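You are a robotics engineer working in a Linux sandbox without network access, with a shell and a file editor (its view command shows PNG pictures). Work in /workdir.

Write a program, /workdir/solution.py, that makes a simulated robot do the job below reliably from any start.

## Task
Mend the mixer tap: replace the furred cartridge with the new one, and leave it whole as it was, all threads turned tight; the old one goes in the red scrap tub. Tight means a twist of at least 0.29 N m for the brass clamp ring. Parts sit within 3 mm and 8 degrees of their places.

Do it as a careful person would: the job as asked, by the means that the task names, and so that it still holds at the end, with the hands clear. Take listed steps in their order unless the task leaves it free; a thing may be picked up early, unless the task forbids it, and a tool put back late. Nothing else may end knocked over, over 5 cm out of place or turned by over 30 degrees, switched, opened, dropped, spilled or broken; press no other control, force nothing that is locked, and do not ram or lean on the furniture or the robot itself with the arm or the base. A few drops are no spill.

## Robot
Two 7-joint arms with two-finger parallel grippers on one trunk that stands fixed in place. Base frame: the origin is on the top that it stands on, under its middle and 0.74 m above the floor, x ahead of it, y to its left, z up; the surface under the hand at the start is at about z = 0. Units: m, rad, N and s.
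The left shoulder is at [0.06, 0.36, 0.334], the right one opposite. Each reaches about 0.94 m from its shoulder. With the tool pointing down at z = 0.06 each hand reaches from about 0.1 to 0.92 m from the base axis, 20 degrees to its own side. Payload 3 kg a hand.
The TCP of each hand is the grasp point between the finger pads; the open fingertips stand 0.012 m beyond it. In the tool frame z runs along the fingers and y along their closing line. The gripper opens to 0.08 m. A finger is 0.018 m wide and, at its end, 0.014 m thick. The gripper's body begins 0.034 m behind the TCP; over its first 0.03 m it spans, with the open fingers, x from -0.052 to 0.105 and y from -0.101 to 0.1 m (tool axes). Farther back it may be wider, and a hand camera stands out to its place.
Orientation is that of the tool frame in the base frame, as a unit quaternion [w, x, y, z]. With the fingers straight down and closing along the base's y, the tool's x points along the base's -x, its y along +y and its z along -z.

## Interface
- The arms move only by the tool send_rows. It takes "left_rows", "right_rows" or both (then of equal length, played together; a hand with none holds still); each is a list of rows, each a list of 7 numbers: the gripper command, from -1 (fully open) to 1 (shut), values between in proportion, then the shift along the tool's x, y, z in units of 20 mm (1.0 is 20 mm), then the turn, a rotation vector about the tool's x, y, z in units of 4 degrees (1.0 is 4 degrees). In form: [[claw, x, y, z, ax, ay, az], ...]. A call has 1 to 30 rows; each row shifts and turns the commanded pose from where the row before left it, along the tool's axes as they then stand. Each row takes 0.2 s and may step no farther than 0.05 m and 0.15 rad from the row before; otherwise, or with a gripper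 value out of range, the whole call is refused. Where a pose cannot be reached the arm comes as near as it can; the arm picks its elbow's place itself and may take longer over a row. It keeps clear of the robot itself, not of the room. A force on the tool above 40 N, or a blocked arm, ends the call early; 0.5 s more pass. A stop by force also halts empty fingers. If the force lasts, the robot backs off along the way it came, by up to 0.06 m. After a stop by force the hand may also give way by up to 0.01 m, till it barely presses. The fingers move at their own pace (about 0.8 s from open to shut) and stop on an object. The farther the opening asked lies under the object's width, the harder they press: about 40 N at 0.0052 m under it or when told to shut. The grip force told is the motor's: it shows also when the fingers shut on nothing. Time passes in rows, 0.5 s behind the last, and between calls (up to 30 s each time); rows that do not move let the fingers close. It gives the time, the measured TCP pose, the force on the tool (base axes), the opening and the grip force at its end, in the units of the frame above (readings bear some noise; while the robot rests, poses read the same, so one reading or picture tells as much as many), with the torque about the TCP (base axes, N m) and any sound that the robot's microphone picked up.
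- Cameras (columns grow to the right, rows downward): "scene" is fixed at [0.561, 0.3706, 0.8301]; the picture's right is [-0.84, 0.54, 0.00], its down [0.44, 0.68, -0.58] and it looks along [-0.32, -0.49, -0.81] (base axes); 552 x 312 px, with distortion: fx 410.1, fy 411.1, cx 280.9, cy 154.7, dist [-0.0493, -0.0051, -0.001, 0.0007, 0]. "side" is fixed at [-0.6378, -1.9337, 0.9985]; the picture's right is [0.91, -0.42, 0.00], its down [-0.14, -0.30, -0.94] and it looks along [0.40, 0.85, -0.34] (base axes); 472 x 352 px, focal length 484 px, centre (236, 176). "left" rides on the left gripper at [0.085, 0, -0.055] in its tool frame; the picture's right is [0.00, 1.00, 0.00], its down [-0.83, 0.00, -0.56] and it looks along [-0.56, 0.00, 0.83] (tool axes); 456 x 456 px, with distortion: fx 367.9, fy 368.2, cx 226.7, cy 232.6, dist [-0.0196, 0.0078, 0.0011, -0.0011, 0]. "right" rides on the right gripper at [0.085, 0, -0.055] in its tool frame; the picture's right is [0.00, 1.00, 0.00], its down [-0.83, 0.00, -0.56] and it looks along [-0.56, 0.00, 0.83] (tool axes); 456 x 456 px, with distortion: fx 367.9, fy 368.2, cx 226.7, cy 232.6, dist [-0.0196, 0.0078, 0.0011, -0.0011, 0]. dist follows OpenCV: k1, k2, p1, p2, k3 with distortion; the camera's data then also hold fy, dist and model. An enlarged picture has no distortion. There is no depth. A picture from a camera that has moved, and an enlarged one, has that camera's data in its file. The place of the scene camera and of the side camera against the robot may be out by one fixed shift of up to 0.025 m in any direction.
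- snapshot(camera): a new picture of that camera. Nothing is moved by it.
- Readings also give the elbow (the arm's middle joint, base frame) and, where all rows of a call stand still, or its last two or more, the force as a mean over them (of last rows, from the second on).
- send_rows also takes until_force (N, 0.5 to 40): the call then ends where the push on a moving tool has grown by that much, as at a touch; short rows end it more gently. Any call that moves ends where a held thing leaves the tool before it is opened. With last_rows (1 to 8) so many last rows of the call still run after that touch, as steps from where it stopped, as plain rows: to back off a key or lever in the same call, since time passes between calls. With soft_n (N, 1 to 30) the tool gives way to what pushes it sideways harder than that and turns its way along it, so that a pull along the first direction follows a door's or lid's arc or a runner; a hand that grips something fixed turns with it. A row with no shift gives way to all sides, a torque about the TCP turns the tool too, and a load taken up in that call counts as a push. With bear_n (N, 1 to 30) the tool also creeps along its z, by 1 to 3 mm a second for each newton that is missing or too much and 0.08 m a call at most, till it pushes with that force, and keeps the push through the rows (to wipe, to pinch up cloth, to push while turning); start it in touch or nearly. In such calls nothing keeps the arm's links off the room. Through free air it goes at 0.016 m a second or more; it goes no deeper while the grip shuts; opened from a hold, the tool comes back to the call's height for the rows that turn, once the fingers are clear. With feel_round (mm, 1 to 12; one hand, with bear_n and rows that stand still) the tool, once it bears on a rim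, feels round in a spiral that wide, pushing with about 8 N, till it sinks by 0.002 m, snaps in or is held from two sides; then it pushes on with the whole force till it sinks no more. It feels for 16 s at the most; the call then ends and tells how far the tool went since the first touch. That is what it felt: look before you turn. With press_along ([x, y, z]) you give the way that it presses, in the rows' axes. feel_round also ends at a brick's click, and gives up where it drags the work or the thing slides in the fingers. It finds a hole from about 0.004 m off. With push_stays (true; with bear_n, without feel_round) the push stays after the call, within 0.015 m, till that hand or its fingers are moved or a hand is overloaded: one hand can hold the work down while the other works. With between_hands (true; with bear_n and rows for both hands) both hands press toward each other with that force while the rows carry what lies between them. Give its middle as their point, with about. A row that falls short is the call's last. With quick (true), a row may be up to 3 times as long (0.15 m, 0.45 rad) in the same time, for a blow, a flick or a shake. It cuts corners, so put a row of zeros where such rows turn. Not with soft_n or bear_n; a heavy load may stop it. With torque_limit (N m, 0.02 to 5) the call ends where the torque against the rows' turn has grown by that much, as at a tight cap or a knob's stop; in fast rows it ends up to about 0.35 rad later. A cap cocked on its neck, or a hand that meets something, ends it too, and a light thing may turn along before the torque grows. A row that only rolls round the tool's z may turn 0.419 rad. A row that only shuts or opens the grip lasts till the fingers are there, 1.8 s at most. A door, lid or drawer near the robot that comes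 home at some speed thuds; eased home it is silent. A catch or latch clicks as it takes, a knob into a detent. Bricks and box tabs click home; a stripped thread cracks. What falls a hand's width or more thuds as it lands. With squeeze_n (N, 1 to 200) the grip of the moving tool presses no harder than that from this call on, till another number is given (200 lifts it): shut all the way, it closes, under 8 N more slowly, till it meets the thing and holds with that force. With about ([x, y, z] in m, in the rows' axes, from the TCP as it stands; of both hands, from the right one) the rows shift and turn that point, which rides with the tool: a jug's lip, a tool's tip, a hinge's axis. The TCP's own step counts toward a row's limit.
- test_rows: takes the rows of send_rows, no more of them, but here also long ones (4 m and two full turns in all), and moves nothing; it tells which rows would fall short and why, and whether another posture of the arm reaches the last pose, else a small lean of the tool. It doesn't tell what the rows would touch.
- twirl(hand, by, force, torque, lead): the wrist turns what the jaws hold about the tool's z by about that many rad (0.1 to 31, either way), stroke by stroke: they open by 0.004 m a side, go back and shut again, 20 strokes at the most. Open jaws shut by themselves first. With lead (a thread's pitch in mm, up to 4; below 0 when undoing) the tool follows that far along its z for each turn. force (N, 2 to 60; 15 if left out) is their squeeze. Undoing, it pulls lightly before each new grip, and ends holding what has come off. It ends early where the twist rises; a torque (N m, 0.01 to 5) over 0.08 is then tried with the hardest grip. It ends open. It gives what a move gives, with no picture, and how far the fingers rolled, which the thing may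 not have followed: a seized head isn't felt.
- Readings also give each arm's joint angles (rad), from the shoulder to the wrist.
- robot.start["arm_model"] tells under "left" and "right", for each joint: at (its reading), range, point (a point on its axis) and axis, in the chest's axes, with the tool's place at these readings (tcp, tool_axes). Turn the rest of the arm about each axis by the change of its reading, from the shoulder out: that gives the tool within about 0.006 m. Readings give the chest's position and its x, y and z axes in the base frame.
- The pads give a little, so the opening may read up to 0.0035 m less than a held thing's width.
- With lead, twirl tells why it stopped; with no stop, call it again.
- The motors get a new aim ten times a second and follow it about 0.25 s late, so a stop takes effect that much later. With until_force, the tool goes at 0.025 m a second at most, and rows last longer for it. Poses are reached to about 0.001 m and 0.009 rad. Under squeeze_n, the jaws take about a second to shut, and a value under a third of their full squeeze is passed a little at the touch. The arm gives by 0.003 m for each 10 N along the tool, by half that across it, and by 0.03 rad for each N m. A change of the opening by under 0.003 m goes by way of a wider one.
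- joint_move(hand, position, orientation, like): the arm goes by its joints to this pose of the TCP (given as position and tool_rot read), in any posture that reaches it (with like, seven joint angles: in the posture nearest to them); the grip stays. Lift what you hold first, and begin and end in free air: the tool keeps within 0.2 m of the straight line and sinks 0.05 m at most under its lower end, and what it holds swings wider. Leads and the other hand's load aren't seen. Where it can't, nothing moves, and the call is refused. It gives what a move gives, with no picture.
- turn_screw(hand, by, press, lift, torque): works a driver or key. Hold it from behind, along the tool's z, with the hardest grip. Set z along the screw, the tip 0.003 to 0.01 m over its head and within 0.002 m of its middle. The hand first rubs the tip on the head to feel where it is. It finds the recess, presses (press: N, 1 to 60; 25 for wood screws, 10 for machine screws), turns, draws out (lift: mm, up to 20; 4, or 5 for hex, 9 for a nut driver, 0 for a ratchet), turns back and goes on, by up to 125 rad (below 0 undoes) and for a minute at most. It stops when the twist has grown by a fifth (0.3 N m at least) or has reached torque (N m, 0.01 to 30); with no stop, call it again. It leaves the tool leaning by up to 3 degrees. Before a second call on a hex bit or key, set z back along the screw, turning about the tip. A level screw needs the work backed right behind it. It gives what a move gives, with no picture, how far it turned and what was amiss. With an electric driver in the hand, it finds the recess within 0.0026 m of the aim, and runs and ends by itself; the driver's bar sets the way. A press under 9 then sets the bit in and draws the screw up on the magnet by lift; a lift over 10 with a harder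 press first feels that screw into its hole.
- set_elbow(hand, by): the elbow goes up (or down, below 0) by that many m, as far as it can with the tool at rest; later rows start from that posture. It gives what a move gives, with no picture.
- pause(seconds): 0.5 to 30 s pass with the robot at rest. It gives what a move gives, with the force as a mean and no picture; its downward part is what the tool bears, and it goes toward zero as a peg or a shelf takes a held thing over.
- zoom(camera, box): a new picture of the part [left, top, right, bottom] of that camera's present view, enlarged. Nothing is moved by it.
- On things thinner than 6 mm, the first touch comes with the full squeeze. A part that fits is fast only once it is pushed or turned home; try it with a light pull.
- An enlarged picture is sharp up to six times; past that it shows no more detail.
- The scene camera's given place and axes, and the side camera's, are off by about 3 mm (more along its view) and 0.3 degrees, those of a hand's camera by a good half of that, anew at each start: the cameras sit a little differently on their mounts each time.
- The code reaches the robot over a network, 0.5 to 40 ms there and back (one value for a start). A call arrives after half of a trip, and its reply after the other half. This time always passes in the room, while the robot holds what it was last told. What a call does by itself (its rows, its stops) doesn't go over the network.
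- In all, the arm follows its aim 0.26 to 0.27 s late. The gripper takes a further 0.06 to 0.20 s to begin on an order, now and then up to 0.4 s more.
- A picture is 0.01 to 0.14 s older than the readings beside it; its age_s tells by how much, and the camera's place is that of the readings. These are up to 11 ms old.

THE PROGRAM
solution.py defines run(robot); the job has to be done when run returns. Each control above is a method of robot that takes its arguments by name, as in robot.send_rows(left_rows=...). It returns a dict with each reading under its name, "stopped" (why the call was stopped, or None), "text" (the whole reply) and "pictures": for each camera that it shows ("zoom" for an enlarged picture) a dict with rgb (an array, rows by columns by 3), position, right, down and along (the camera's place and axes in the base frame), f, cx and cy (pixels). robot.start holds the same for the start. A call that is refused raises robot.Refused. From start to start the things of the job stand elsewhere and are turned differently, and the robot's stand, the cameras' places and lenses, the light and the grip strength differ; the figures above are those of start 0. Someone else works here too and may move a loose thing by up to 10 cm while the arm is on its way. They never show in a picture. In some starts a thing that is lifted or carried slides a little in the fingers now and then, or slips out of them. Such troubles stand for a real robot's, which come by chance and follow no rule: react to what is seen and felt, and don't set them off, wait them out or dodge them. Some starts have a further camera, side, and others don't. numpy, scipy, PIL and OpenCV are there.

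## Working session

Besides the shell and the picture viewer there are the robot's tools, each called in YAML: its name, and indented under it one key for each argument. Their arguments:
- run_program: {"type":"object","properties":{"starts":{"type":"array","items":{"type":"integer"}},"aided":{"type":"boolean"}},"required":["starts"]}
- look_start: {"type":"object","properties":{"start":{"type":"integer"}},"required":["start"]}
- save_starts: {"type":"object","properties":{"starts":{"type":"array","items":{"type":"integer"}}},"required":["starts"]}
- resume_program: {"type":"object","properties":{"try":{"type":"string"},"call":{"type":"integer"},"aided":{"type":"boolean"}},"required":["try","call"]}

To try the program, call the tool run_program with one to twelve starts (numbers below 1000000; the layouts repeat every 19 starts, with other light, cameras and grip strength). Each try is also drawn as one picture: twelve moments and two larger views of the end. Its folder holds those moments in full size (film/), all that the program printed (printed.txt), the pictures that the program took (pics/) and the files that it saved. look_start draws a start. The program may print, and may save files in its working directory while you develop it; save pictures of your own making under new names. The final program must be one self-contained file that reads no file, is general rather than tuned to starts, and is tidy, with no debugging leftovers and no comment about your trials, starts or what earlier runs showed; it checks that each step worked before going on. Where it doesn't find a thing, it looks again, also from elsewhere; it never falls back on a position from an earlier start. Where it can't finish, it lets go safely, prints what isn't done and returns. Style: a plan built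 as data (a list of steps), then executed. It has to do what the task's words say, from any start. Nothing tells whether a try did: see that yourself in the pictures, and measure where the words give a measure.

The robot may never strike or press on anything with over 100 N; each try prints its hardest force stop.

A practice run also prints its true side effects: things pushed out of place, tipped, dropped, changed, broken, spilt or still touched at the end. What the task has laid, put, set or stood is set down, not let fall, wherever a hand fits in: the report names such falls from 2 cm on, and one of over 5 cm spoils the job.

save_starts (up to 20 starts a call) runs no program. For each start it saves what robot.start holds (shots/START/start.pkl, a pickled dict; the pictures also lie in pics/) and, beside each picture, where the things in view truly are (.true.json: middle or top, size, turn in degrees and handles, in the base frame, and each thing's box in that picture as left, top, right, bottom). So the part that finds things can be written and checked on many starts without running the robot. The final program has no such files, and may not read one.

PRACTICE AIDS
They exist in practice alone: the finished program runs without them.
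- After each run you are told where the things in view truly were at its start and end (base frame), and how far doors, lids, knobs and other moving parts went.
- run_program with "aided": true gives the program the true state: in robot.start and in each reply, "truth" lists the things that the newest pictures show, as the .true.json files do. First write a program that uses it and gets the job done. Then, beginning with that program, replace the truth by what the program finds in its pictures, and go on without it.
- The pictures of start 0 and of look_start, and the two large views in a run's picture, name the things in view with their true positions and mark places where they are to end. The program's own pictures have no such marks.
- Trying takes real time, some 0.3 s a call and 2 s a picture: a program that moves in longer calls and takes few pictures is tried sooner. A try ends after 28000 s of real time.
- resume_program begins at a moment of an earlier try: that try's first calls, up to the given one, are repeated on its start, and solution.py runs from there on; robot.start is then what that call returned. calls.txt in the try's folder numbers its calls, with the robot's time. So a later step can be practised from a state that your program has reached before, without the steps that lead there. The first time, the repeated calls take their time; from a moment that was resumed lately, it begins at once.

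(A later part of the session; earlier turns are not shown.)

```bash
cd /workdir && cat src/50_room.py src/60_hand.py
```

```text
# ---------------------------------------------------------------- the room

@dataclass
class Block:
    """An upright obstacle: all that is within a radius of a line on the table, up to a height."""
    start: np.ndarray
    end: np.ndarray
    radius: float
    top: float

    def distance(self, points):
        return distance_to_line(points[..., :2], self.start, self.end) - self.radius

    def hides(self, points, eye):
        """Which points on the table an eye cannot see for this block."""
        rise = min(self.top / eye[2], 1.0)
        far = points[..., :2] + (eye[:2] - points[..., :2]) * rise
        return np.any([distance_to_line(on, points[..., :2], far) < self.radius + 0.012
                       for on in np.linspace(self.start, self.end, 4)], axis=0)


def distance_to_line(points, start, end):
    along = end - start
    share = np.clip(np.sum((points - start) * along, axis=-1) / (np.sum(along * along, axis=-1) + 1e-12), 0, 1)
    return np.linalg.norm(points - start - share[..., None] * along, axis=-1)


def hand_points(gap):
    """Points of the tool frame that span the underside of the gripper, its camera and its fingers."""
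    body = [[x, y, -0.034] for x in np.linspace(-0.052, 0.045, 7) for y in np.linspace(-0.1, 0.1, 15)]
    camera = [[x, y, -0.034] for x in np.linspace(0.06, 0.105, 4) for y in np.linspace(-0.03, 0.03, 5)]
    fingers = [[x, side * (gap / 2 + y), z] for x in (-0.009, 0.009) for side in (-1, 1)
               for y, z in ((0.0, 0.012), (0.014, 0.012), (0.026, -0.015))]
    return np.array(body + camera + fingers)


class Room:
    """What stands on the table, as far as it has been seen."""
    CELL = 0.005

    def __init__(self, parts, shoulders):
        self.parts = parts
        self.tap = self.tub = None
        self.cells = patch((0.25, 0.0, 0.0), 0.7, self.CELL)
        self.bare = np.zeros(self.cells.shape[:2], bool)
        self.strange = np.zeros(self.cells.shape[:2])
        self.table_tint = None
        self.robot = [Block(at[:2] - (0.05, 0), at[:2], 0.12, 0.6) for at in shoulders]
        self.robot.append(Block(np.array([-0.12, 0.0]), np.array([0.01, 0.0]), 0.065, 0.3))

    def learn_table(self, views):
        ahead = patch((0.22, 0.0, 0.0), 0.14, 0.01)
        self.table_tint = np.median(np.concatenate([tint(v.colours(ahead))[v.shows(ahead)] for v in views]), axis=0)

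    def chart(self, views):
        """Notes where the table is bare. All else that is not known counts as a slope that rises from its edge."""
        covered = np.zeros_like(self.bare)
        for view in views:
            pixels = view.project(self.cells) / view.size
            seen = view.shows(self.cells) & ((pixels[..., 1] < 0.69) | (abs(pixels[..., 0] - 0.5) < 0.27))
            table = is_table(view.colours(self.cells, cv2.GaussianBlur(view.rgb, (0, 0), 1.2)), self.table_tint)
            hidden = np.any([block.hides(self.cells, view.eye) for block in self.blocks() + self.robot], axis=0)
            self.bare |= ndimage.binary_opening(seen & table & ~hidden, iterations=2)
            covered |= seen & ~table & ~hidden
        strange = ndimage.binary_opening(ndimage.binary_closing(covered, iterations=3) & ~self.bare)
        depth = ndimage.distance_transform_edt(strange) * self.CELL
        self.strange = np.where(strange, np.minimum(0.06 + 1.5 * depth, 0.27), 0.0)

    def avoid(self, place):
        self.bare &= np.linalg.norm(self.cells[..., :2] - place[:2], axis=-1) > 0.05

    def index(self, points):
        index = np.round((points[..., :2] - self.cells[0, 0, :2]) / self.CELL).astype(int)
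        return tuple(np.moveaxis(np.clip(index, 0, len(self.cells) - 1), -1, 0))

    def blocks(self, ignoring=()):
        """The known obstacles, but for the parts (or the words "tap" and "tub") that are to be ignored."""
        found = [part.block() for part in self.parts
                 if part.spot is not None and part.place not in ("hand", "lost") and part not in ignoring
                 and not (part.place == "tap" and "tap" in ignoring)]
        if self.tap is not None and "tap" not in ignoring:
            axis, spout, side = self.tap[:2], heading(self.tap[3]), heading(self.tap[3] + 90)
            found += [Block(axis + along * spout - 0.06 * side, axis + along * spout + 0.06 * side, 0.024, 0.018)
                      for along in (-0.038, 0.0, 0.038)]
            found += [Block(axis, axis, 0.029, 0.12), Block(axis, axis + 0.094 * spout, 0.015, 0.1)]
        if self.tub is not None and "tub" not in ignoring:
            along, side = heading(self.tub[3]), heading(self.tub[3] + 90)
            found += [Block(self.tub[:2] + y * side - 0.047 * along, self.tub[:2] + y * side + 0.047 * along, 0.023, TUB[2])
                      for y in (-0.031, 0.0, 0.031)]
        return found

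    def clearance(self, points, ignoring=()):
        """How far the points keep from what is known, and how deep they reach into what is not."""
        gaps = [np.maximum(block.distance(points), points[..., 2] - block.top).min() for block in self.blocks(ignoring)]
        return min(gaps, default=1.0), max(0.0, (self.strange[self.index(points)] - points[..., 2]).max())

    def is_free(self, part, spot):
        """Whether a part can lie there, on bare table and with room for the fingers."""
        points = placed(part.outline() * (1, 1, 0), spot)
        ring = spot[:2] + np.array([(part.radius + 0.02) * heading(angle) for angle in range(0, 360, 30)])
        return (self.bare[self.index(points)].all() and self.bare[self.index(ring)].all()
                and self.clearance(points, [part])[0] > 0.04)



# ---------------------------------------------------------------- moving and looking

OVER_TAP = 0.2
HUBS = ((0.24, -0.1), (0.27, 0.02), (0.33, -0.15))
VIEWPOINTS = (((0.33, 0.12, 0.58), -45, 28), ((0.21, -0.08, 0.58), -80, 26), ((0.28, -0.16, 0.52), -70, 24),
              ((0.5, 0.05, 0.56), -35, 26), ((0.42, 0.36, 0.58), 0, 26))
ELBOW_SWING = 35.0


class Hand:
    """The working hand: it finds its way through the room, looks about and holds a part.

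    The held part's foot is given in the tool frame; its twist is its yaw less the hand's.
    """

    def __init__(self, robot, arm, room):
        self.robot, self.arm, self.room = robot, arm, room
        self.mount = np.zeros(6)
        self.held = None
        self.foot = np.zeros(3)
        self.twist = 0.0
        self.opening = 0.08

    def points(self, poses):
        """Points that span the hand and its load, at each of these poses."""
        own = hand_points(self.opening)
        if self.held:
            own = np.r_[own, self.foot + self.held.outline() @ (DOWN @ turn_z(self.twist)).T]
        return np.array([pose[:3] + own @ axes(pose).T for pose in poses])

    def pose_for(self, spot, yaw):
        """The pose at which the held part stands on a spot."""
        pose = pose_at(spot, spot[2], yaw)
        pose[:3] -= axes(pose) @ self.foot
        return pose

    def held_spot(self, pose):
        return np.r_[pose[:3] + axes(pose) @ self.foot, pose[3] + self.twist]

    def yaws(self, xy):
        """The yaws to try at a place, the easiest first."""
        natural = self.arm.natural_yaw(xy)
        return [natural + self.arm.outward * turn for turn in sorted(range(-150, 121, 10), key=lambda t: abs(t + 2))]

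    def routes(self, goal):
        """Ways to a pose that clear the known obstacles: up, across (straight or by a hub) and down."""
        here = self.arm.aim
        for hub in (None, *HUBS):
            for z in sorted({max(here[2], goal[2], least) for least in (0.15, OVER_TAP, 0.26, 0.34)}):
                across = [changed(here, z=z), changed(goal, z=z)]
                if hub:
                    across[1:1] = [pose_at(hub, z, yaw) for yaw in (here[3], goal[3])]
                known, strange = self.room.clearance(self.points(subdivide(across, 0.015, 8)))
                if known > 0.011 and (strange == 0 or z >= 0.26):
                    yield across + [goal]
                    break

    def find_way(self, choices, ignoring=()):
        """The first choice (a list of poses) that is clear and in reach, and the route to it; None if there is none.

        Choices that come near something unknown, or tightly past something known, are tried last.
        """
        doubtful = []

        def ranked():
            for choice in choices:
                known, strange = self.room.clearance(self.points(subdivide(choice, 0.02, 8)), ignoring)
                if known > 0.01 and strange == 0:
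                    yield choice
                elif known > 0.002:
                    doubtful.append((strange + 5 * max(0.01 - known, 0), choice))
            yield from (choice for _, choice in sorted(doubtful, key=lambda entry: entry[0]))

        for choice in islice(ranked(), 60):
            play = [changed(choice[-1], yaw=choice[-1][3] + turn) for turn in (4, -4)]
            near = norm(choice[0][:2] - self.arm.aim[:2]) < 0.004 and abs(choice[0][3] - self.arm.aim[3]) < 6
            for route in [[choice[0]]] if near else self.routes(choice[0]):
                if not self.arm.rehearse(route + choice[1:] + play)[1]:
                    return choice, route
        return None

    def go(self, choices, ignoring=(), purpose="there"):
        """Goes to the first pose of the first choice that can be carried out, and gives that choice."""
        choices = list(choices)
        self.mend_posture()
        for attempt in range(3):
            way = self.find_way(choices, ignoring)
            if way and self.follow(way[1]):
                return way[0]
            if (attempt and not way) or not (self.go_to_hub() or way):
                break
        raise NoWay(f"no way {purpose}")

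    def go_to_hub(self):
        for hub in HUBS:
            way = self.find_way([[pose_at(hub, 0.32, self.arm.natural_yaw(hub))]])
            if way and self.follow(way[1]):
                self.mend_posture(tolerance=0.0)
                return True
        return False

    def mend_posture(self, tolerance=0.5):
        """Brings the elbow back to its place if it has wandered off."""
        if self.arm.aim[2] >= OVER_TAP + 0.06:
            joints = self.arm.posture(self.arm.aim, ELBOW_SWING)
            if joints is not None and abs(joints - self.arm.read("joint angles")).max() > tolerance:
                self.arm.jump(self.arm.aim, joints)

    def follow(self, path, **options):
        """Goes along a path through free air. Tells whether all of it was in reach."""
        arrived = self.arm.move(*path, **options)
        self.check_hold()
        if self.arm.stopped:
            raise Trouble(self.arm.stopped)
        return arrived

    def move(self, *path, **options):
        if not self.follow(path, **options):
            raise Trouble("a pose was out of reach")

    def feel_down(self, z, force=3.0, step=0.001):
        """Goes straight down, till z or a touch. Tells whether it touched."""
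        arrived = self.arm.move(changed(self.arm.aim, z=z), step=step, until_force=force)
        self.check_hold()
        return not arrived

    def bear(self, force):
        """Presses down for a moment, giving way to the sides."""
        self.arm.hold_still(7, bear_n=force, soft_n=1.5)
        self.arm.aim = self.arm.pose
        self.check_hold()

    def press_till_snap(self):
        for force in (14.0, 16.0, 20.0):
            if not self.arm.snapped:
                self.bear(force)

    def rise(self, z):
        if self.arm.aim[2] < z - 0.001:
            self.move(changed(self.arm.aim, z=min(z, self.arm.aim[2] + 0.012)), step=0.004)
            self.move(changed(self.arm.aim, z=z), step=0.015)

    def open(self, gap):
        self.held, self.opening = None, min(gap, 0.08)
        self.arm.fingers(self.opening)

    def shut_on(self, width):
        """Shuts the fingers, and tells whether they stand as wide as they should."""
        self.arm.fingers(0.0)
        return -0.0036 < self.arm.gap - width < 0.003

    def take_hold(self, part, width):
        pose = self.arm.pose
        self.held, self.opening, part.place = part, width, "hand"
        self.foot = axes(pose).T @ (part.spot[:3] - pose[:3]) * (1, 0, 1)
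        self.twist = wrap(part.spot[3] - pose[3])

    def check_hold(self):
        if self.held and self.arm.gap < self.opening - 0.005:
            part, self.held = self.held, None
            part.place, part.spot = "lost", self.held_spot(self.arm.pose) * (1, 1, 0, 1)
            raise Lost(f"the {part.name} has left the fingers")

    def look_at_load(self):
        """Notes how the held part has slid and turned in the fingers. Tells whether it is still seen to hang straight."""
        view = self.snapshot()
        self.check_hold()
        if self.held.handle:
            believed = self.held_spot(self.arm.pose)
            spot = lever_by_dots(self.zoom(view, believed[:3] + HUB_TOP * UP, 0.02), believed[:3])
            if spot is not None and abs(turn := wrap(spot[3] - believed[3])) > 2.5:
                self.twist += turn
        shift, seen = measure_in_hand(view, self.held, self.arm.pose, self.foot, self.twist)
        if seen > 0.7 and norm(shift) > 0.002:
            self.foot = self.foot + shift
        return seen > 0.6

    def snapshot(self):
        self.arm.hold_still()
        return View(self.robot.snapshot(camera=self.arm.side)["pictures"][self.arm.side], self.mount)

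    def zoom(self, view, point, radius):
        reply = self.robot.zoom(camera=self.arm.side, box=view.box_round(point, radius))
        return View(reply["pictures"]["zoom"], self.mount)

    def look_down_on(self, xy, height, turn=0.0):
        """A picture of a place on the table, from about that height."""
        def poses():
            for back, yaw in product((0.05, 0.15), self.yaws(xy)[:9:2]):
                pose = pose_at(np.asarray(xy)[:2] - back * heading(yaw + turn), height, yaw + turn, 24 - 100 * back)
                yield [np.r_[pose[:3] - axes(pose) @ CAMERA_AT, pose[3:]]]

        self.go(poses(), purpose="to a viewpoint")
        return self.snapshot()

    def look_from(self, eye, yaw, pitch):
        pose = pose_at(eye, eye[2], yaw, pitch)
        pose[:3] -= axes(pose) @ CAMERA_AT
        joints = self.arm.posture(pose, ELBOW_SWING)
        if self.arm.aim[2] < 0.3:
            self.go_to_hub()
        if joints is None or self.arm.aim[2] < 0.3 or not self.arm.jump(pose, joints):
            self.go([[pose]], purpose="to a viewpoint")
        return self.snapshot()

    def views(self, near=None):
        """Pictures of the table, one by one: of a given place first, then from all viewpoints that are in reach."""
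        looks = [] if near is None else [partial(self.look_down_on, near, 0.36), partial(self.look_down_on, near, 0.42, -60)]
        for look in looks + [partial(self.look_from, *viewpoint) for viewpoint in VIEWPOINTS]:
            try:
                yield look()
            except NoWay:
                continue
```

```bash
cd /workdir && cat src/70_job.py src/90_plan.py
```

```text
# ---------------------------------------------------------------- the job

PITCH = 0.0015
THREAD_RISE = 0.005
TIGHT = (0.38, 0.36, 0.34, 0.32, 0.3)
SEARCH = [((0, 0), 0), ((0, 0), 4), ((0, 0), -4)] + [(0.0016 * heading(a), 0) for a in (0, 180, 60, 240, 120, 300)]


class Job:
    """The steps of the repair. Each goes by what is known of its part, so that it can be begun again."""

    def __init__(self, robot):
        self.parts = make_parts()
        self.arm, self.other = Arm(robot, "left"), Arm(robot, "right")
        self.room = Room(list(self.parts.values()), [self.arm.shoulder, self.other.shoulder])
        self.hand = Hand(robot, self.arm, self.room)
        self.least_views = 2
        self.window = None
        self.lever_yaw = None

    # ------------------------------------------------------------ looking

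    def make_room(self):
        if not self.other.park():
            raise Trouble("the other arm did not get out of the way")

    def survey(self):
        """Finds the tap, the tub and the new cartridge, from as many viewpoints as it takes."""
        room, cartridge, views, best = self.room, self.parts["new cartridge"], [], 0.0
        for view in self.hand.views():
            views.append(view)
            room.learn_table(views)
            for score, plate in find_plates(view):
                if score > best and (tap := self.read_direction(view, plate)) is not None:
                    best, room.tap = score, tap
            if (tub := find_tub(view)) is not None:
                room.tub = tub
            if places := likely_places(view, cartridge, room.table_tint):
                cartridge.spot = np.r_[places[0], 0.0]
            missing = any(found is None for found in (room.tap, room.tub, cartridge.spot))
            if len(views) >= self.least_views and not missing:
                break
        self.least_views += 1
        if not views or missing:
            raise Trouble("the tap, the tub or the new cartridge is nowhere to be seen")
        self.note_tap(room.tap)
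        room.chart(views)
        self.measure_tap()

    def read_direction(self, view, plate):
        """The tap's spot from its plate and the dots on its lever; None if there are no dots over that plate."""
        hub = np.r_[plate[:2], DOTS[0, 2]]
        dots = find_dots(self.hand.zoom(view, hub, 0.06), hub, 0.018) if view.shows(hub, 12) else None
        return None if dots is None else np.r_[plate[:2], 0.0, wrap(plate[3], bearing(dots[1] - dots[0]) - 90, 180)]

    def note_tap(self, tap):
        self.room.tap = tap
        for part in self.parts.values():
            if part.place == "tap":
                part.spot = self.seat_of(part)

    def seat_of(self, part):
        return self.room.tap + (0, 0, part.seat, 0)

    def measure_tap(self):
        """Looks at the tap from several sides, which also tells how the camera sits on the hand."""
        tap, views = self.room.tap, []
        for turn in (50, 0, -50, -100):
            yaw = self.arm.natural_yaw(tap) + turn * self.arm.outward
            way = self.hand.find_way([pose_at(tap[:2] - back * heading(yaw + play), z, yaw + play, pitch)]
                                     for play in (0, -0.3 * turn)
                                     for back, z, pitch in ((0.0, 0.27, 10), (0.06, 0.3, 8)))
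            if way and self.hand.follow(way[1]):
                views.append(self.hand.zoom(self.hand.snapshot(), tap[:3] + 0.03 * UP, 0.1))
        tap, self.hand.mount = adjust_tap(views, tap)
        self.note_tap(tap)

    def sees(self, view, part):
        """Whether a view shows a part standing on the table. If so, its spot is noted."""
        places = [place for place in likely_places(view, part, self.room.table_tint)
                  if self.room.clearance(place[None], [part])[0] > 0]
        for place in sorted(places[:4], key=lambda place: norm(place[:2] - part.spot[:2])):
            close = self.hand.zoom(view, place + part.height / 2 * UP, 0.045 + part.handle / 5)
            spot, seen = measure(close, part, np.r_[place, part.spot[3]])
            if seen > 0.8:
                part.place, part.spot = "table", spot
                return True
        return False

    def sees_on_tap(self, part):
        """Whether a part is seen on the tap, from right above it. If so, its height and a lever's yaw are noted."""
        seat = self.seat_of(part)
        close = self.hand.zoom(self.hand.snapshot(), seat[:3] + (part.height / 2 + 0.01) * UP, 0.05)
        if part.handle:
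            seat[3] = wrap(measure(close, part, seat)[0][3], seat[3])
        rise, seen = measure_on_tap(close, part, seat)
        if seen < 0.72 or rise < -0.0025:
            return False
        part.place, part.spot = "tap", seat + (0, 0, max(rise, 0.0), 0)
        return True

    def find(self, part):
        """Looks for a part all over the table, and then on the tap."""
        if any(self.sees(view, part) for view in self.hand.views(part.spot)):
            return
        self.hand.go(([pose_at(self.room.tap, OVER_TAP, yaw)] for yaw in self.tap_yaws(part)), ["tap"], "to the tap")
        if not self.sees_on_tap(part):
            raise Trouble(f"the {part.name} is nowhere to be seen")

    def find_tub(self):
        for view in self.hand.views(self.room.tub):
            if (tub := find_tub(view)) is not None:
                self.room.tub = tub
                return
        raise Trouble("the tub is nowhere to be seen")

    # ------------------------------------------------------------ taking hold

    def grip_yaws(self, part, spot):
        """The yaws at which the fingers can take a part on a spot."""
        yaws = self.hand.yaws(spot)
        if part.handle:
            yaws = [yaw for yaw in yaws if abs(wrap(yaw - spot[3], 0, 180)) <= 35]
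            yaws.sort(key=lambda yaw: abs(yaw - self.arm.natural_yaw(spot)) + 2 * abs(wrap(yaw - spot[3], 0, 180)))
        return yaws

    def tap_yaws(self, part):
        """The yaws at which the hand can work on a part at the tap, the surest first."""
        yaws = self.grip_yaws(part, self.room.tap)
        if self.window is None:
            return yaws
        within = sorted((yaw for yaw in yaws if self.window[0] <= yaw <= self.window[1]),
                        key=lambda yaw: abs(yaw - np.mean(self.stroke_ends())))
        return [self.lever_yaw] + within if part.handle else within

    def close_on(self, part, grip, width):
        """Brings the open fingers down round a part, from right above it, and shuts them."""
        goal = pose_at(part.spot, part.spot[2] + grip, self.arm.aim[3])
        self.arm.settle(changed(goal, z=part.spot[2] + part.height + 0.018), within=0.0012)
        if self.hand.feel_down(goal[2], force=4, step=0.005):
            raise Trouble(f"the fingers met something on their way round the {part.name}")
        self.arm.settle(goal)
        if not self.hand.shut_on(width):
            part.place = "lost"
            raise Lost(f"the fingers did not find the {part.name}")

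    def grip_on_tap(self, part):
        self.hand.open(part.width + 0.02)
        self.hand.go(([pose_at(part.spot, z, yaw) for z in (OVER_TAP, part.spot[2] + part.grip)]
                      for yaw in self.tap_yaws(part)), ["tap"], "to the tap")
        self.close_on(part, part.grip, part.width)
        if part.handle:
            self.lever_yaw = self.arm.aim[3]

    def lift_off(self, part):
        self.hand.take_hold(part, part.width)
        if not self.arm.move(changed(self.arm.aim, z=self.arm.aim[2] + 0.02), step=0.002, until_force=25):
            self.hand.check_hold()
            self.hand.feel_down(part.spot[2] + part.grip)
            part.place, self.hand.held = "tap", None
            raise Trouble(f"the {part.name} does not come off")
        self.hand.rise(OVER_TAP)

    def ways_to_grip(self, part, twists):
        """Poses over and round a part on the table: those that give a wanted twist first, those at its stem last."""
        spot = part.spot
        grips = [(part.grip, self.arm.yaw_near(spot[3] - twist, spot)) for twist in twists]
        grips += [(part.grip, yaw) for yaw in self.grip_yaws(part, spot)]
        grips += [(part.height, yaw) for yaw in self.hand.yaws(spot) if part.stem and abs(wrap(yaw - spot[3], 0, 90)) < 21]
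        return [[pose_at(spot, spot[2] + z, yaw) for z in (part.height + 0.07, grip)] for grip, yaw in grips]

    def pick_up(self, part, twists=()):
        self.hand.open(part.width + 0.024)
        for _ in range(5):
            before = part.spot
            grip = self.hand.go(self.ways_to_grip(part, twists), [part], f"to the {part.name}")[-1][2] - before[2]
            if not self.sees(self.hand.snapshot(), part):
                self.find(part)
            elif norm(part.spot[:2] - before[:2]) < 0.008 and (not part.keyed or abs(wrap(part.spot[3] - before[3])) < 5):
                width = part.width if np.isclose(grip, part.grip) else part.stem
                self.close_on(part, grip, width)
                self.hand.take_hold(part, width)
                self.hand.rise(grip + 0.05)
                return
        raise Trouble(f"the {part.name} does not stay in one place")

    def fetch(self, part, twists=()):
        """Gets a part into the hand from wherever it is."""
        if part.place == "lost":
            self.find(part)
        if part.place == "tap":
            self.grip_on_tap(part)
            self.lift_off(part)
        if part.place == "table":
            self.pick_up(part, twists)

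    # ------------------------------------------------------------ setting down

    def lower_onto(self, z):
        """Lowers the held part till it stands. Tells whether that is at the given height."""
        self.hand.look_at_load()
        goal = z + self.hand.foot[2]
        if not (self.hand.feel_down(goal + 0.006, step=0.005) or self.hand.feel_down(goal - 0.008)):
            raise Trouble(f"nothing bears the {self.hand.held.name}")
        return self.arm.pose[2] < goal + 0.007

    def let_go(self, place, z):
        part = self.hand.held
        part.place, part.spot = place, self.hand.held_spot(self.arm.pose)
        part.spot[2] = z
        self.hand.open(self.hand.opening + 0.018)
        self.hand.rise(OVER_TAP if place == "tap" else z + part.height + 0.05)

    def free_spots(self, part, turn):
        """Poses over and on free places of the table for the held part, the handiest first.

        The hand stands turned by the given angle there, and has room to take the part anew turned the other way.
        """
        places = patch((0.3, 0.0, 0.0), 0.36, 0.02).reshape(-1, 3)
        places = places[self.room.bare[self.room.index(places)]]
        reach, other_reach = (np.linalg.norm(places[:, :2] - arm.shoulder[:2], axis=1) for arm in (self.arm, self.other))
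        awkward = sum(np.maximum(excess, 0) for excess in (0.4 - reach, reach - 0.62, 0.2 - places[:, 0], 0.3 - other_reach))
        crowded = sum(np.maximum(0.15 - other.block().distance(places), 0) for other in self.room.parts
                      if other.place == "table" and other.height > 0.05)
        cost = np.linalg.norm(places[:, :2] - self.room.tap[:2], axis=1) + 3 * awkward + 3 * crowded
        for place in places[np.argsort(cost)]:
            for yaw in self.arm.natural_yaw(place) + turn + np.array([-10, -30, 10, -50, 30]) * self.arm.outward:
                pose = self.hand.pose_for(place, yaw)
                if self.room.is_free(part, self.hand.held_spot(pose)) and self.room.clearance(self.hand.points([pose]))[0] > 0.012:
                    yield [changed(pose, z=pose[2] + 0.06), changed(pose, yaw=yaw - 2 * turn), pose]
                    break

    def set_down(self, part, turn=0.0):
        place = self.hand.go(islice(self.free_spots(part, turn), 60), purpose="to a free place")[-1]
        if not self.lower_onto(0.0):
            self.room.avoid(place)
            raise Trouble(f"something lies where the {part.name} was to go")
        self.let_go("table", 0.0)

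    # ------------------------------------------------------------ taking apart

    def take_off(self, part):
        if part.place == "lost":
            self.find(part)
        if part.place != "table":
            self.fetch(part)
            self.set_down(part)

    def find_window(self):
        """Finds the yaws between which the hand can turn at the tap, both where it is and above."""
        here = self.arm.aim
        ends = [[self.arm.rehearse([changed(here, z=z), changed(here, z=z, yaw=here[3] + turn)])[0][3]
                 for z in (here[2], OVER_TAP)] for turn in (-140, 140)]
        self.window = (min(max(ends[0]) + 6, here[3]), max(min(ends[1]) - 6, here[3]))

    def stroke_ends(self):
        middle = np.clip(self.arm.natural_yaw(self.room.tap), self.window[0] + 75, self.window[1] - 75)
        return max(self.window[0], middle - 75), min(self.window[1], middle + 75)

    def regrip(self, part, yaw):
        """Lets go of the ring on the tap and takes it again at another yaw."""
        self.hand.open(part.width + 0.012)
        self.hand.move(changed(self.arm.aim, yaw=yaw), turn=20)
        self.arm.settle(pose_at(part.spot, part.spot[2] + part.grip, yaw))
        if not self.hand.shut_on(part.width):
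            raise Trouble(f"the fingers did not find the {part.name}")

    def stroke(self, part, start, end, **options):
        """Turns the ring from one yaw toward another. Tells whether it got there."""
        self.regrip(part, start)
        arrived = self.arm.move(changed(self.arm.aim, yaw=end), turn=11, **options)
        part.spot[2] = np.clip(part.spot[2] + PITCH * (self.arm.aim[3] - start) / 360, part.seat, part.seat + THREAD_RISE)
        return arrived

    def comes_free(self):
        """Whether the gripped part follows a light pull."""
        start = self.arm.pose[2]
        self.arm.move(changed(self.arm.aim, z=self.arm.aim[2] + 0.005), step=0.001, until_force=8)
        return self.arm.pose[2] > start + 0.003

    def unscrew(self, part):
        if part.place == "lost":
            self.find(part)
        if part.place == "tap":
            self.grip_on_tap(part)
            self.find_window()
            low, high = self.stroke_ends()
            for _ in range(int(2200 / max(high - low, 30))):
                self.stroke(part, low, high)
                if part.spot[2] > part.seat + THREAD_RISE / 2 and self.comes_free():
                    part.spot[2] = self.arm.pose[2] - part.grip
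                    self.lift_off(part)
                    break
            else:
                raise Trouble(f"the {part.name} does not come off its thread")
        self.take_off(part)

    def over_tub(self):
        """Whether the tub's floor is seen under the held part."""
        spot = np.r_[self.arm.pose[:2], TUB_FLOOR, self.arm.aim[3]]
        points = placed([(-0.03, 0, 0), (-0.015, 0.026, 0), (-0.015, -0.026, 0)], spot)
        return bool(np.all(redness(self.hand.snapshot().colours(points)) > 0.25))

    def scrap(self, part):
        self.fetch(part)
        if part.place == "hand":
            self.find_tub()
            floor = np.r_[self.room.tub[:2], TUB_FLOOR]
            self.hand.go(([changed(pose, z=pose[2] + 0.06), pose]
                          for pose in (self.hand.pose_for(floor, yaw) for yaw in self.hand.yaws(floor))), ["tub"], "to the tub")
            if not (self.over_tub() and self.lower_onto(TUB_FLOOR) and self.over_tub()):
                raise Trouble("the tub is no longer in its place")
            self.let_go("tub", TUB_FLOOR)

    # ------------------------------------------------------------ putting together

    def fit(self, part):
        seat = self.seat_of(part) + (0, 0, THREAD_RISE * part.threaded, 0)
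        twists = [] if part.threaded else [seat[3] - yaw for yaw in self.tap_yaws(part)]
        self.fetch(part, twists)
        self.arm.snapped = False
        if not (self.bring_over_tap(part, seat) and self.hand.look_at_load() and self.push_home(part, seat)):
            self.hand.rise(OVER_TAP)
            self.set_down(part, min((wrap(twist - self.hand.twist) / 2 for twist in twists[:5]), key=abs, default=0.0))
            raise Trouble(f"the {part.name} has to be taken anew")
        if part.snaps:
            self.hand.press_till_snap()
        self.let_go("tap", seat[2])
        self.check_seat(part, seat)
        if part.snaps and not self.arm.snapped:
            self.press_with_fingertips(part)
            self.check_seat(part, seat)

    def bring_over_tap(self, part, seat):
        """Tells whether the part could be brought over its seat in the way that it is held."""
        if self.hand.opening == part.stem:
            return False
        yaws = [] if part.threaded else [self.arm.yaw_near(seat[3] - self.hand.twist, seat)]
        yaws += [] if part.keyed else self.tap_yaws(part)
        try:
            self.hand.go(([changed(pose, z=OVER_TAP), pose] for pose in (self.hand.pose_for(seat, yaw) for yaw in yaws)),
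                         ["tap"], "to the tap")
        except NoWay:
            return False
        return True

    def push_home(self, part, seat):
        """Lowers the held part onto its seat. Where it catches, it is lifted and tried a little to the side."""
        z = OVER_TAP - 0.012
        for shift, turn in SEARCH:
            yaw = wrap(seat[3] - self.hand.twist + turn, self.arm.aim[3]) if part.keyed else self.arm.aim[3]
            goal = self.hand.pose_for(seat + (*shift, 0, 0), yaw)
            self.arm.settle(changed(goal, z=z), within=0.0006)
            while True:
                self.hand.feel_down(goal[2] - 0.004, step=0.0015)
                caught = self.arm.pose[2]
                self.hand.bear(14.0 if part.snaps and caught < goal[2] + 0.012 else 5.0)
                if self.arm.pose[2] < goal[2] + 0.0025:
                    return True
                if self.arm.pose[2] > caught - 0.001:
                    break
            z = self.arm.pose[2] + 0.003
            self.hand.move(changed(self.arm.aim, z=z))
            self.hand.look_at_load()
        return False

    def press_with_fingertips(self, part):
        top = part.spot[2] + part.height
        self.hand.open(part.bore)
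        self.arm.settle(pose_at(part.spot, top + 0.022, self.arm.aim[3]))
        self.hand.feel_down(top - 0.004)
        self.hand.press_till_snap()
        self.hand.rise(OVER_TAP)
        self.hand.open(0.07)
        if not self.arm.snapped:
            raise Trouble(f"the {part.name} does not snap on")

    def check_seat(self, part, seat):
        if not self.sees_on_tap(part):
            part.place = "lost"
            raise Lost(f"the {part.name} is not seen on the tap")
        if part.spot[2] > seat[2] + 0.003 or abs(part.spot[3] - seat[3]) > 4.5:
            raise Trouble(f"the {part.name} does not sit right")
        part.spot = seat

    def tighten(self, part):
        self.grip_on_tap(part)
        low, high = self.stroke_ends()
        goals = list(TIGHT)
        for _ in range(int(2600 / max(high - low, 30))):
            if self.stroke(part, high, low, torque_limit=0.2):
                continue
            twist = self.twist_on(part, goals[0])
            if twist >= goals[0]:
                print(f"  tightened to {twist:.2f} N m")
                self.hand.open(part.width + 0.014)
                self.hand.rise(OVER_TAP)
                self.check_seat(part, self.seat_of(part))
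                return
            goals = goals[twist > 0.2:] or goals
        raise Trouble(f"the {part.name} does not get tight")

    def twist_on(self, part, goal):
        """Turns the ring on in small steps till it bears a twist. Gives the highest steady twist that was felt."""
        low, high = self.stroke_ends()
        self.regrip(part, high)
        felt, best = [], 0.0
        for yaw in np.arange(high, max(low, high - 66), -1.5)[1:]:
            self.hand.move(changed(self.arm.aim, yaw=yaw))
            felt.append(self.arm.read("wrist_torque")[2])
            if np.mean(felt[-2:]) > goal:
                best = max(best, self.steady_twist())
            if best >= goal or (len(felt) > 20 and np.mean(felt) < 0.05):
                break
        return max(best, min(goal - 0.01, np.percentile(felt, 75)))

    def steady_twist(self):
        readings = []
        while len(readings) < 4 or (len(readings) < 10 and np.mean(readings) > 0.25):
            self.arm.hold_still(1)
            readings.append(self.arm.read("wrist_torque")[2])
        return np.mean(readings)

    # ------------------------------------------------------------ getting clear

    def back_off(self):
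        """Gets the hand up into free air after trouble, with what it holds."""
        if not self.hand.held:
            self.hand.open(max(self.hand.opening, self.arm.gap + 0.012))
        self.arm.move(changed(self.arm.aim, z=max(self.arm.aim[2], OVER_TAP)), step=0.005, until_force=20)

    def clear_hands(self):
        if self.hand.held:
            self.set_down(self.hand.held)
        self.back_off()
        self.hand.open(0.08)
        self.arm.move(changed(self.arm.aim, z=max(self.arm.aim[2], 0.28)))


# ---------------------------------------------------------------- the plan

PLAN = [
    ("move the other arm out of the way", Job.make_room, None),
    ("find the tap, the tub and the new cartridge", Job.survey, None),
    ("take off the lever", Job.take_off, "lever"),
    ("take off the chrome dome", Job.take_off, "dome"),
    ("take off the red stop ring", Job.take_off, "stop ring"),
    ("unscrew the brass clamp ring", Job.unscrew, "clamp ring"),
    ("put the furred cartridge in the scrap tub", Job.scrap, "old cartridge"),
    ("look at the new cartridge", Job.find, "new cartridge"),
    ("fit the new cartridge", Job.fit, "new cartridge"),
    ("set the brass clamp ring on its thread", Job.fit, "clamp ring"),
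    ("tighten the brass clamp ring", Job.tighten, "clamp ring"),
    ("fit the red stop ring", Job.fit, "stop ring"),
    ("fit the chrome dome", Job.fit, "dome"),
    ("fit the lever", Job.fit, "lever"),
    ("take the hand away", Job.clear_hands, None),
]
ATTEMPTS = 6


def carry_out(job, action, part=None):
    """Does one step, trying again after trouble. Tells whether it worked."""
    for attempt in range(ATTEMPTS):
        try:
            if attempt:
                job.back_off()
            action(job, job.parts[part]) if part else action(job)
            return True
        except (Trouble, job.hand.robot.Refused) as trouble:
            print(f"  {trouble}")
    return False


def run(robot):
    job = Job(robot)
    for number, (name, action, part) in enumerate(PLAN):
        print(name)
        if not carry_out(job, action, part):
            carry_out(job, Job.clear_hands)
            print("Not done: " + "; ".join(step[0] for step in PLAN[number:]))
            return
    print("The tap is mended.")
```

```bash
cd /workdir && cat dev/trace.py dev/sm.py dev/ed.py dev/ld.py dev/vis.py dev/show.sh dev/xhead.py; cat /tmp/f.py; ls dev runs
```

```text
# ======== development tracing
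import builtins, pickle, time, traceback
np.set_printoptions(precision=4, suppress=True, linewidth=200)
_log=open('log.txt','w'); _T={}; _pics=[]; _tag=['']; _n=[0]; _t=[0.0]
def log(*a): builtins.print(f'[{_n[0]} {_t[0]:.0f}s]',*a,file=_log,flush=True)
_NAMES={'lever':'mixer lever'}
def print(*a):
    log('##',*a)
    if a[0].startswith((' ','Not','The')): builtins.print(*a)
def true_spot(part):
    t=_T.get(_NAMES.get(part.name,part.name))
    if t is None: return None
    yaw=t['yaw']-90; c=np.array(t['centre'][:2])
    if part.handle: c=c-0.0335*heading(yaw)
    return np.r_[c,t['foot_top_z'][0],yaw]
class _Robot:
    def __init__(s,r): s.r=r; s.start=r.start; s.Refused=r.Refused
    def __getattr__(s,name):
        def call(**k):
            try: rep=getattr(s.r,name)(**k)
            except s.r.Refused as e: log('REFUSED',name,str(e)[:200]); raise
            _n[0]+=1; _t[0]=rep.get('time',_t[0])
            for t in rep.get('truth') or []:
                if 'tilt' not in t or 'centre' not in t: continue
                o=_T.get(t['name']); h=_job[0].hand.held
                if o and norm(np.array(o['centre'])-t['centre'])>0.006 and not(h and _NAMES.get(h.name,h.name)==t['name']) and (o['centre'][2]<0.05 or t['centre'][2]<0.05): log('MOVED',t['name'],o['centre'],'->',t['centre'],t['yaw'],'tilt',t['tilt'])
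                _T[t['name']]=t
            if name in('snapshot','zoom'):
                j=_job[0]; pic=dict(list(rep['pictures'].values())[0]); pic['rgb']=cv2.imencode('.png',np.asarray(pic['rgb'],np.uint8))[1]
                with open('pics.pkl','ab') as f: pickle.dump(dict(n=_n[0],tag=_tag[0],kind=name,pic=pic,pose=j.arm.pose,gap=j.arm.gap,mount=j.hand.mount,truth=rep.get('truth'),held=j.hand.held and j.hand.held.name,foot=j.hand.foot,twist=j.hand.twist,tap=j.room.tap,tint=j.room.table_tint,spots={p.name:(p.place,p.spot) for p in j.parts.values()}),f)
            elif name=='test_rows':
                if 'fall short' in rep['text']: log('   test:',rep['text'][rep['text'].index('fall short'):][:130])
            elif 'left_position' in rep:
                o={a:b for a,b in k.items() if not a.endswith('rows') and a not in('position','orientation','like','hand')}
                rows=k.get('left_rows',[]); w,x,y,z=rep['left_tool_rot']
                e=(Rotation.from_quat([x,y,z,w])*Rotation.from_matrix(DOWN)).as_euler('ZYX',degrees=True)
                log('    ',name[:4],len(rows),o or '',np.array(rep['left_position']),e.round(1),'F',rep.get('left_mean force',rep['left_ft_force']),'T',rep['left_wrist_torque'][2],'gap',rep['left_finger_gap'],('gf',rep['left_finger_force']) if 'squeeze_n' in k and rows[0][0]==1 else '',('STOP '+rep['stopped'][:160]) if rep['stopped'] else '',('HEARD '+str(rep['heard'])) if rep.get('heard') else '', ('q'+str(np.round(rep['left_joint angles'],1))) if len(rows)>4 and not o or name=='joint_move' else '', rep['text'][:400].replace('\n',' ') if 'feel_round' in k else '')
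            return rep
        return call
_job=[None]; _init=Job.__init__
def _new(s,robot): _job[0]=s; _init(s,robot)
Job.__init__=_new
def _tr(part):
    t=_T.get(_NAMES.get(part.name,part.name)); return None if t is None else (true_spot(part),t['tilt'])
def _wrapf(name,show):
    f=globals()[name]
    def g(*a):
        r=f(*a)
        try: log(name,*show(a,r))
        except Exception as e: log('TRACE',name,repr(e))
        return r
    globals()[name]=g
def _hand(a,r):
    v,part,pose,foot,twist=a; t=_tr(part)
    return part.name,'shift',(1000*r[0]).round(1),'seen',round(r[1],2),*(() if t is None else ('true',(1000*(axes(pose).T@(t[0][:3]-pose[:3])-foot)).round(1),round(wrap(t[0][3]-pose[3]-twist),1),'tilt',t[1]))
_wrapf('measure_in_hand',_hand)
_wrapf('measure',lambda a,r:(a[1].name,r[0],'seen',round(r[1],2),'was',a[1].spot,'true',_tr(a[1])))
_wrapf('measure_on_tap',lambda a,r:(a[1].name,'rise',round(1000*r[0],1),'seen',round(r[1],2),'true',_tr(a[1])))
_wrapf('lever_by_dots',lambda a,r:(r,_tr(_job[0].parts['lever'])))
_wrapf('find_tub',lambda a,r:(r,_T.get('red scrap tub',{}).get('centre')))
_wrapf('adjust_tap',lambda a,r:(len(a[0]),r))
_wrapf('find_plates',lambda a,r:([(float(round(s,1)),p.round(3).tolist()) for s,p in r],))
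def _tagged(cls,name):
    f=getattr(cls,name)
    def g(s,*a):
        old=_tag[0]; _tag[0]=name+''.join(' '+x.name for x in a if isinstance(x,Part))
        try: return f(s,*a)
        finally:
            _tag[0]=old
            if name=='find_window': log('window',s.window)
    setattr(cls,name,g)
for _m in ('sees_on_tap','find','pick_up','find_tub','over_tub','find_window'): _tagged(Job,_m)
_tagged(Hand,'look_at_load')
_run=run
def run(robot):
    try: _run(_Robot(robot))
    except Exception: log(traceback.format_exc()); raise
import sys,re,glob
for f in sorted(glob.glob(f'/workdir/runs/{sys.argv[1]}_start*/log.txt'),key=lambda f:int(re.search(r'start(\d+)',f).group(1))):
    L=open(f).read().split('\n'); print('==',f.split('/')[-2]); steps=[]; sounds=''
    for i,l in enumerate(L):
        if re.search(r'## [a-zA-Z]',l): steps.append(re.match(r'\[(\d+) (\d+)s',l).group(2))
        if '##  ' in l or 'Not done' in l or 'MOVED' in l or 'REFUSED' in l or 'Error' in l or 'TRACE' in l: print('  ',l[:170])
        elif 'HEARD' in l:
            h=l[l.index('HEARD')+6:].split('  ')[0].strip(); sounds+=f" {h[:30]}@{l[1:l.index(' ')]}"
        elif 'measure_in_hand' in l and 'true' in l:
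            v=[float(x) for x in re.findall(r'-?\d+\.?\d*',l[l.index('true'):])]
            seen=float(re.search(r'seen (\S+)',l).group(1))
            if abs(v[0])>2 or abs(v[2])>2 or v[4]>1 or seen<0.75: print('   SLID',l[:150])
        elif 'measure_on_tap' in l and float(re.search(r'seen (\S+)',l).group(1))<0.72: print('  ',l[:150])
        if 'STOP' in l and 'by as much as was asked' not in l and 'torque grew' not in l and 'twist' not in l: print('  ',l[:14],l[l.index('STOP'):][:130])
    gf=re.findall(r"'gf', ([\d.]+)",'\n'.join(L))
    print('   sounds',sounds,'| gf',gf[:1]); print('   times',' '.join(steps),'| tests failed',sum('test:' in l for l in L))
import re
def sub(f,a,b,cnt=1):
    f='/workdir/src/'+f+'.py'; s=open(f).read(); assert a in s,(f,a); open(f,'w').write(s.replace(a,b,cnt))
def subdef(f,name,new):
    f='/workdir/src/'+f+'.py'; s=open(f).read(); m=re.search(r'^( *)def '+name+r'\(',s,re.M); assert m,(f,name)
    i=m.start(); ind=m.group(1)
    m2=re.compile(r'\n\n+(?='+ind+r'(?:def |@|# ---|class )|\S)|\n*\Z').search(s,i)
    new=new.strip('\n')
    open(f,'w').write(s[:i]+new+s[m2.start():] if new else s[:i]+s[m2.end():])
import pickle,glob,os
def load(*names):
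    src=''.join(open(f).read() for f in sorted(glob.glob('/workdir/src/*.py')))
    g={'__name__':'sol'}; import sys,types
    m=types.ModuleType('sol'); sys.modules['sol']=m; exec(compile(src,'sol','exec'),m.__dict__); return m.__dict__
def d14(s): return pickle.load(open(f'/workdir/runs/014_start{s}/data.pkl','rb'))
S14=(0,1,2,4,5,11,12,17)
import cv2,numpy as np
def pics(path):
    out=[]
    with open(f'/workdir/runs/{path}/pics.pkl','rb') as f:
        while True:
            try: r=pickle.load(f)
            except EOFError: return out
            r['pic']['rgb']=cv2.imdecode(r['pic']['rgb'],1); r['run']=path; r['tr']={t['name']:t for t in r['truth'] or []}; out.append(r)
import sys; sys.path.insert(0,'/workdir/dev'); from ld import *; G=load(); globals().update(G)
from PIL import Image
np.set_printoptions(precision=2,suppress=True,linewidth=170)
PARTS={p.name:p for p in make_parts().values()}
def tspot(r,name):
    t=r['tr'].get({'lever':'mixer lever'}.get(name,name))
    if t is None: return None
    yaw=t['yaw']-90; c=np.array(t['centre'][:2])
    if name=='lever': c=c-0.0335*heading(yaw)
    if 'cartridge' in name: c=c-0.0015*heading(yaw)
    return np.r_[c,t['foot_top_z'][0],yaw]
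def draw(view,shape,turn,origin,hidden=None,sc=1,col=(0,255,0)):
    im=cv2.resize(view.rgb.astype(np.uint8),None,fx=sc,fy=sc,interpolation=cv2.INTER_CUBIC); P=shape.edges((view.eye-origin)@turn)[0]@turn.T+origin
    for u in (view.project(P)+0.5)*sc-0.5: cv2.circle(im,tuple(np.int32(np.round(u*16))),12,col,-1,cv2.LINE_AA,4)
    return im
def mont(ims,cols,size=None):
    if size: ims=[cv2.resize(i,(size,size),interpolation=cv2.INTER_AREA) for i in ims]
    ims=ims+[0*ims[0]]*(-len(ims)%cols)
    Image.fromarray(np.vstack([np.hstack(ims[k:k+cols]) for k in range(0,len(ims),cols)])).save('/tmp/m.png')
#!/bin/bash
awk -v a=$2 -v b=$3 '{n=substr($1,2)+0; if(n>=a&&n<=b) print}' /workdir/runs/$1/log.txt | sed -E 's/STOP stopped in /STOP /; s/\(left hand\): //; s/the force on the tool changed by as much as was asked.*(HEARD.*)?/touch \1/; s/ +/ /g; s/\{.squeeze_n.: 200\}/fingers/' | cut -c1-${4:-200}

import builtins, pickle
np.set_printoptions(precision=4, suppress=True, linewidth=200)
_log=open('log.txt','w')
def log(*a,**k): builtins.print(*a,file=_log,flush=True,**k)
class R:
    def __init__(s,r,start):
        s.r=r; s.Refused=r.Refused; s.start=dict(r.start); s.T={}
        if 'arm_model' not in s.start:
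            s.start['arm_model']=pickle.load(open(f'/workdir/shots/{start}/start.pkl','rb'))['arm_model']
    def __getattr__(s,name):
        def call(**k):
            rep=getattr(s.r,name)(**k)
            for t in rep.get('truth') or []: s.T[t['name']]=t
            if 'left_position' in rep and name not in('snapshot','zoom'):
                o={a:b for a,b in k.items() if not a.endswith('rows') and a not in('position','orientation','like','hand')}
                w,x,y,z=rep['left_tool_rot']; e=(Rotation.from_quat([x,y,z,w])*Rotation.from_matrix(DOWN)).as_euler('ZYX',degrees=True)
                log(name[:4],len(k.get('left_rows',[])),o or '',np.array(rep['left_position']),e.round(1),'F',rep.get('left_mean force',rep['left_ft_force']),'T',rep['left_wrist_torque'],'gap',rep['left_finger_gap'],'STOP' if rep['stopped'] else '',rep.get('heard') or '')
            return rep
        return call
    def tr(s,*names):
        s.snapshot(camera='left')
        for n in names:
            t=s.T.get(n); log('   TRUE',n,t and (t['centre'],t['yaw'],'tilt',t['tilt'],t['foot_top_z']))
exec(open('dev/vis.py').read())
import time
A=pickle.load(open('/tmp/F.pkl','rb')); ims=[]; only=sys.argv[1:] 
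done=set()
for a,r in zip(A,A[1:]):
    if r['kind']!='zoom' or (only and not any(o in r['tag'] for o in only)): continue
    n=r['tag'][7:]; part=PARTS[n]; t=r['tr'].get({'lever':'mixer lever'}.get(n,n))
    if t is None or t['centre'][2]>0.05: continue
    W=View(a['pic'],a['mount']); V=View(r['pic'],r['mount']); c=np.array(t['centre'])
    places=likely_places(W,part,r['tint']); d=[norm(p[:2]-c[:2]) for p in places]; k=int(np.argmin(d)) if d else -1
    if k<0 or d[k]>(0.05 if part.handle else 0.025): print(r['run'][4:],n,t['tilt'],'NO CANDIDATE',len(d)); continue
    t0=time.time(); fits=recognise(V,part,np.r_[places[k],0]); lie,spot,seen=max(fits,key=lambda f:f[2])
    mid=lie.points([(0.0335*bool(part.handle),0,part.height/2)],spot)[0]
    print(r['run'][4:],n,t['tilt'],'rank',k,'best',part.lies.index(lie),[round(f[2],2) for f in fits],'err',(1000*(mid-c)).round(1),round(time.time()-t0,1))
    if (r['run'],n) not in done and t['tilt']: done.add((r['run'],n)); ims.append(draw(V,lie.shape,*lie.frame(spot)))
mont(ims,5,300)
dev:
aid.py
c1.py
devhead.py
e1.py
e10.py
e11.py
e2.py
e3.py
e4.py
e5.py
e6.py
e7.py
e8.py
e9.py
ed.py
geo.py
kin.py
ld.py
lib0.py
mont.py
show.sh
sm.py
t_ik.py
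trace.py
vis.py
x1.py
x2.py
xhead.py

runs:
002_start0
003_start0
004_start0
005_start0
006_start0
007_start0
008_start1
008_start2
008_start4
009_start2
010_start0
011_start0
012_start0
013_start0
014_start0
014_start1
014_start11
014_start12
014_start17
014_start2
014_start4
014_start5
015_start0
015_start4
016_start1
016_start2
016_start3
016_start4
016_start5
016_start6
016_start7
016_start8
017_start1
017_start7
018_start1
018_start7
019_start1
019_start7
020_start1
021_start0
021_start10
021_start11
021_start12
021_start13
021_start14
021_start15
021_start16
021_start2
021_start4
021_start6
021_start9
022_start19
022_start20
022_start21
022_start22
022_start23
022_start24
022_start25
022_start26
022_start27
022_start28
022_start29
022_start4
023_start4
024_start4
025_start0
025_start1
025_start10
025_start12
025_start3
025_start5
025_start7
025_start9
026_start4
```

```bash
cd /workdir && grep -l "has left the fingers" runs/*/log.txt; for f in $(grep -l "has left the fingers" runs/*/log.txt); do echo "== $f"; grep -n -B3 -A1 "has left the fingers" $f | cut -c1-220 | head -24; grep "MOVED" $f | head -5 | cut -c1-200; tail -1 $f | cut -c1-150; done
```

```text
runs/021_start0/log.txt
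runs/021_start12/log.txt
runs/022_start26/log.txt
== runs/021_start0/log.txt
397-[429 572s]      send 3  [0.5395 0.3027 0.0264] [-17.2   0.    0. ] F [0.4, 0.0, -1.4] T -0.02 gap 0.0416     
398-[430 573s]      send 3  [0.5397 0.3016 0.0646] [-17.1   0.    0. ] F [-0.4, -0.2, -0.2] T 0.02 gap 0.0416     
399-[432 575s]      send 15  [0.4712 0.1968 0.1996] [-11.9  -0.3   0. ] F [1.2, -0.4, 0.6] T 0.05 gap 0.0001  STOP stopped in row 10 (left hand): the held thing left the tool; the commanded pose is now the measured one H
400:[432 575s] ##   the lever has left the fingers
401-[433 576s]      send 1 {'squeeze_n': 200} [0.4716 0.1984 0.1996] [-11.9  -0.3   0. ] F [-0.12, -0.07, -0.11] T 0.0 gap 0.0422     
[696 766s] ## Not done: fit the lever; take the hand away
== runs/021_start12/log.txt
447-[480 596s]      send 3  [0.3998 0.1611 0.0257] [-40.2   0.3   0. ] F [0.5, -1.2, -1.0] T -0.02 gap 0.0415     
448-[481 598s]      send 3  [0.3986 0.1606 0.0631] [-40.2   0.1  -0. ] F [0.1, -0.4, -0.7] T 0.01 gap 0.0415     
449-[483 600s]      send 10  [0.3409 0.0086 0.2003] [-3.1  0.   0.7] F [-0.7, -0.2, 0.3] T 0.01 gap 0.0  STOP stopped in row 10 (left hand): the held thing left the tool; the commanded pose is now the measured one HEARD 
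450:[483 600s] ##   the lever has left the fingers
451-[484 602s]      send 1 {'squeeze_n': 200} [0.3409 0.0087 0.2001] [-3.1  0.1  0.7] F [-0.24, 0.23, 0.15] T 0.01 gap 0.0417     
[536 659s] ## Not done: fit the lever; take the hand away
== runs/022_start26/log.txt
200-[225 286s]      send 3  [ 0.2071 -0.0409  0.1353] [-80.    0.2   0.1] F [-0.6, -0.2, -0.4] T -0.02 gap 0.0083     
201-[226 288s]      send 5  [ 0.2072 -0.0404  0.2   ] [-79.9   0.2   0. ] F [0.4, 0.1, -1.3] T -0.03 gap 0.0083    q[-0.7  0.5  1.8  2.6 -0.7  0.8  0.3] 
202-[228 294s]      send 21  [0.3703 0.2046 0.2016] [8.7 0.1 0.1] F [-0.2, -0.5, -0.1] T -0.02 gap 0.0003  STOP stopped in row 14 (left hand): the held thing left the tool; the commanded pose is now the measured one HEAR
203:[228 294s] ##   the new cartridge has left the fingers
204-[229 295s]      send 1 {'squeeze_n': 200} [0.3703 0.2041 0.2015] [8.6 0.2 0. ] F [-0.05, -0.09, 0.06] T 0.02 gap 0.012     
--
215-[244 311s]      send 1 {'squeeze_n': 200} [0.3091 0.1256 0.0524] [-113.3    0.1    0.1] F [0.1, -0.3, -0.15] T -0.02 gap 0.023 ('gf', 33.2)    
216-[245 312s]      send 3  [0.309  0.1253 0.0635] [-113.3    0.1    0.1] F [0.1, 0.1, -0.6] T 0.03 gap 0.023     
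217-[246 313s]      send 3  [0.3096 0.1255 0.1018] [-113.3    0.1    0.1] F [0.4, 0.3, 0.5] T 0.0 gap 0.0001     
218:[246 313s] ##   the new cartridge has left the fingers
219-[247 314s]      send 1 {'squeeze_n': 200} [0.3097 0.1255 0.1016] [-113.3   -0.    -0.4] F [-0.08, -0.17, 0.13] T 0.07 gap 0.0243     
[488 626s] ## The tap is mended.
```

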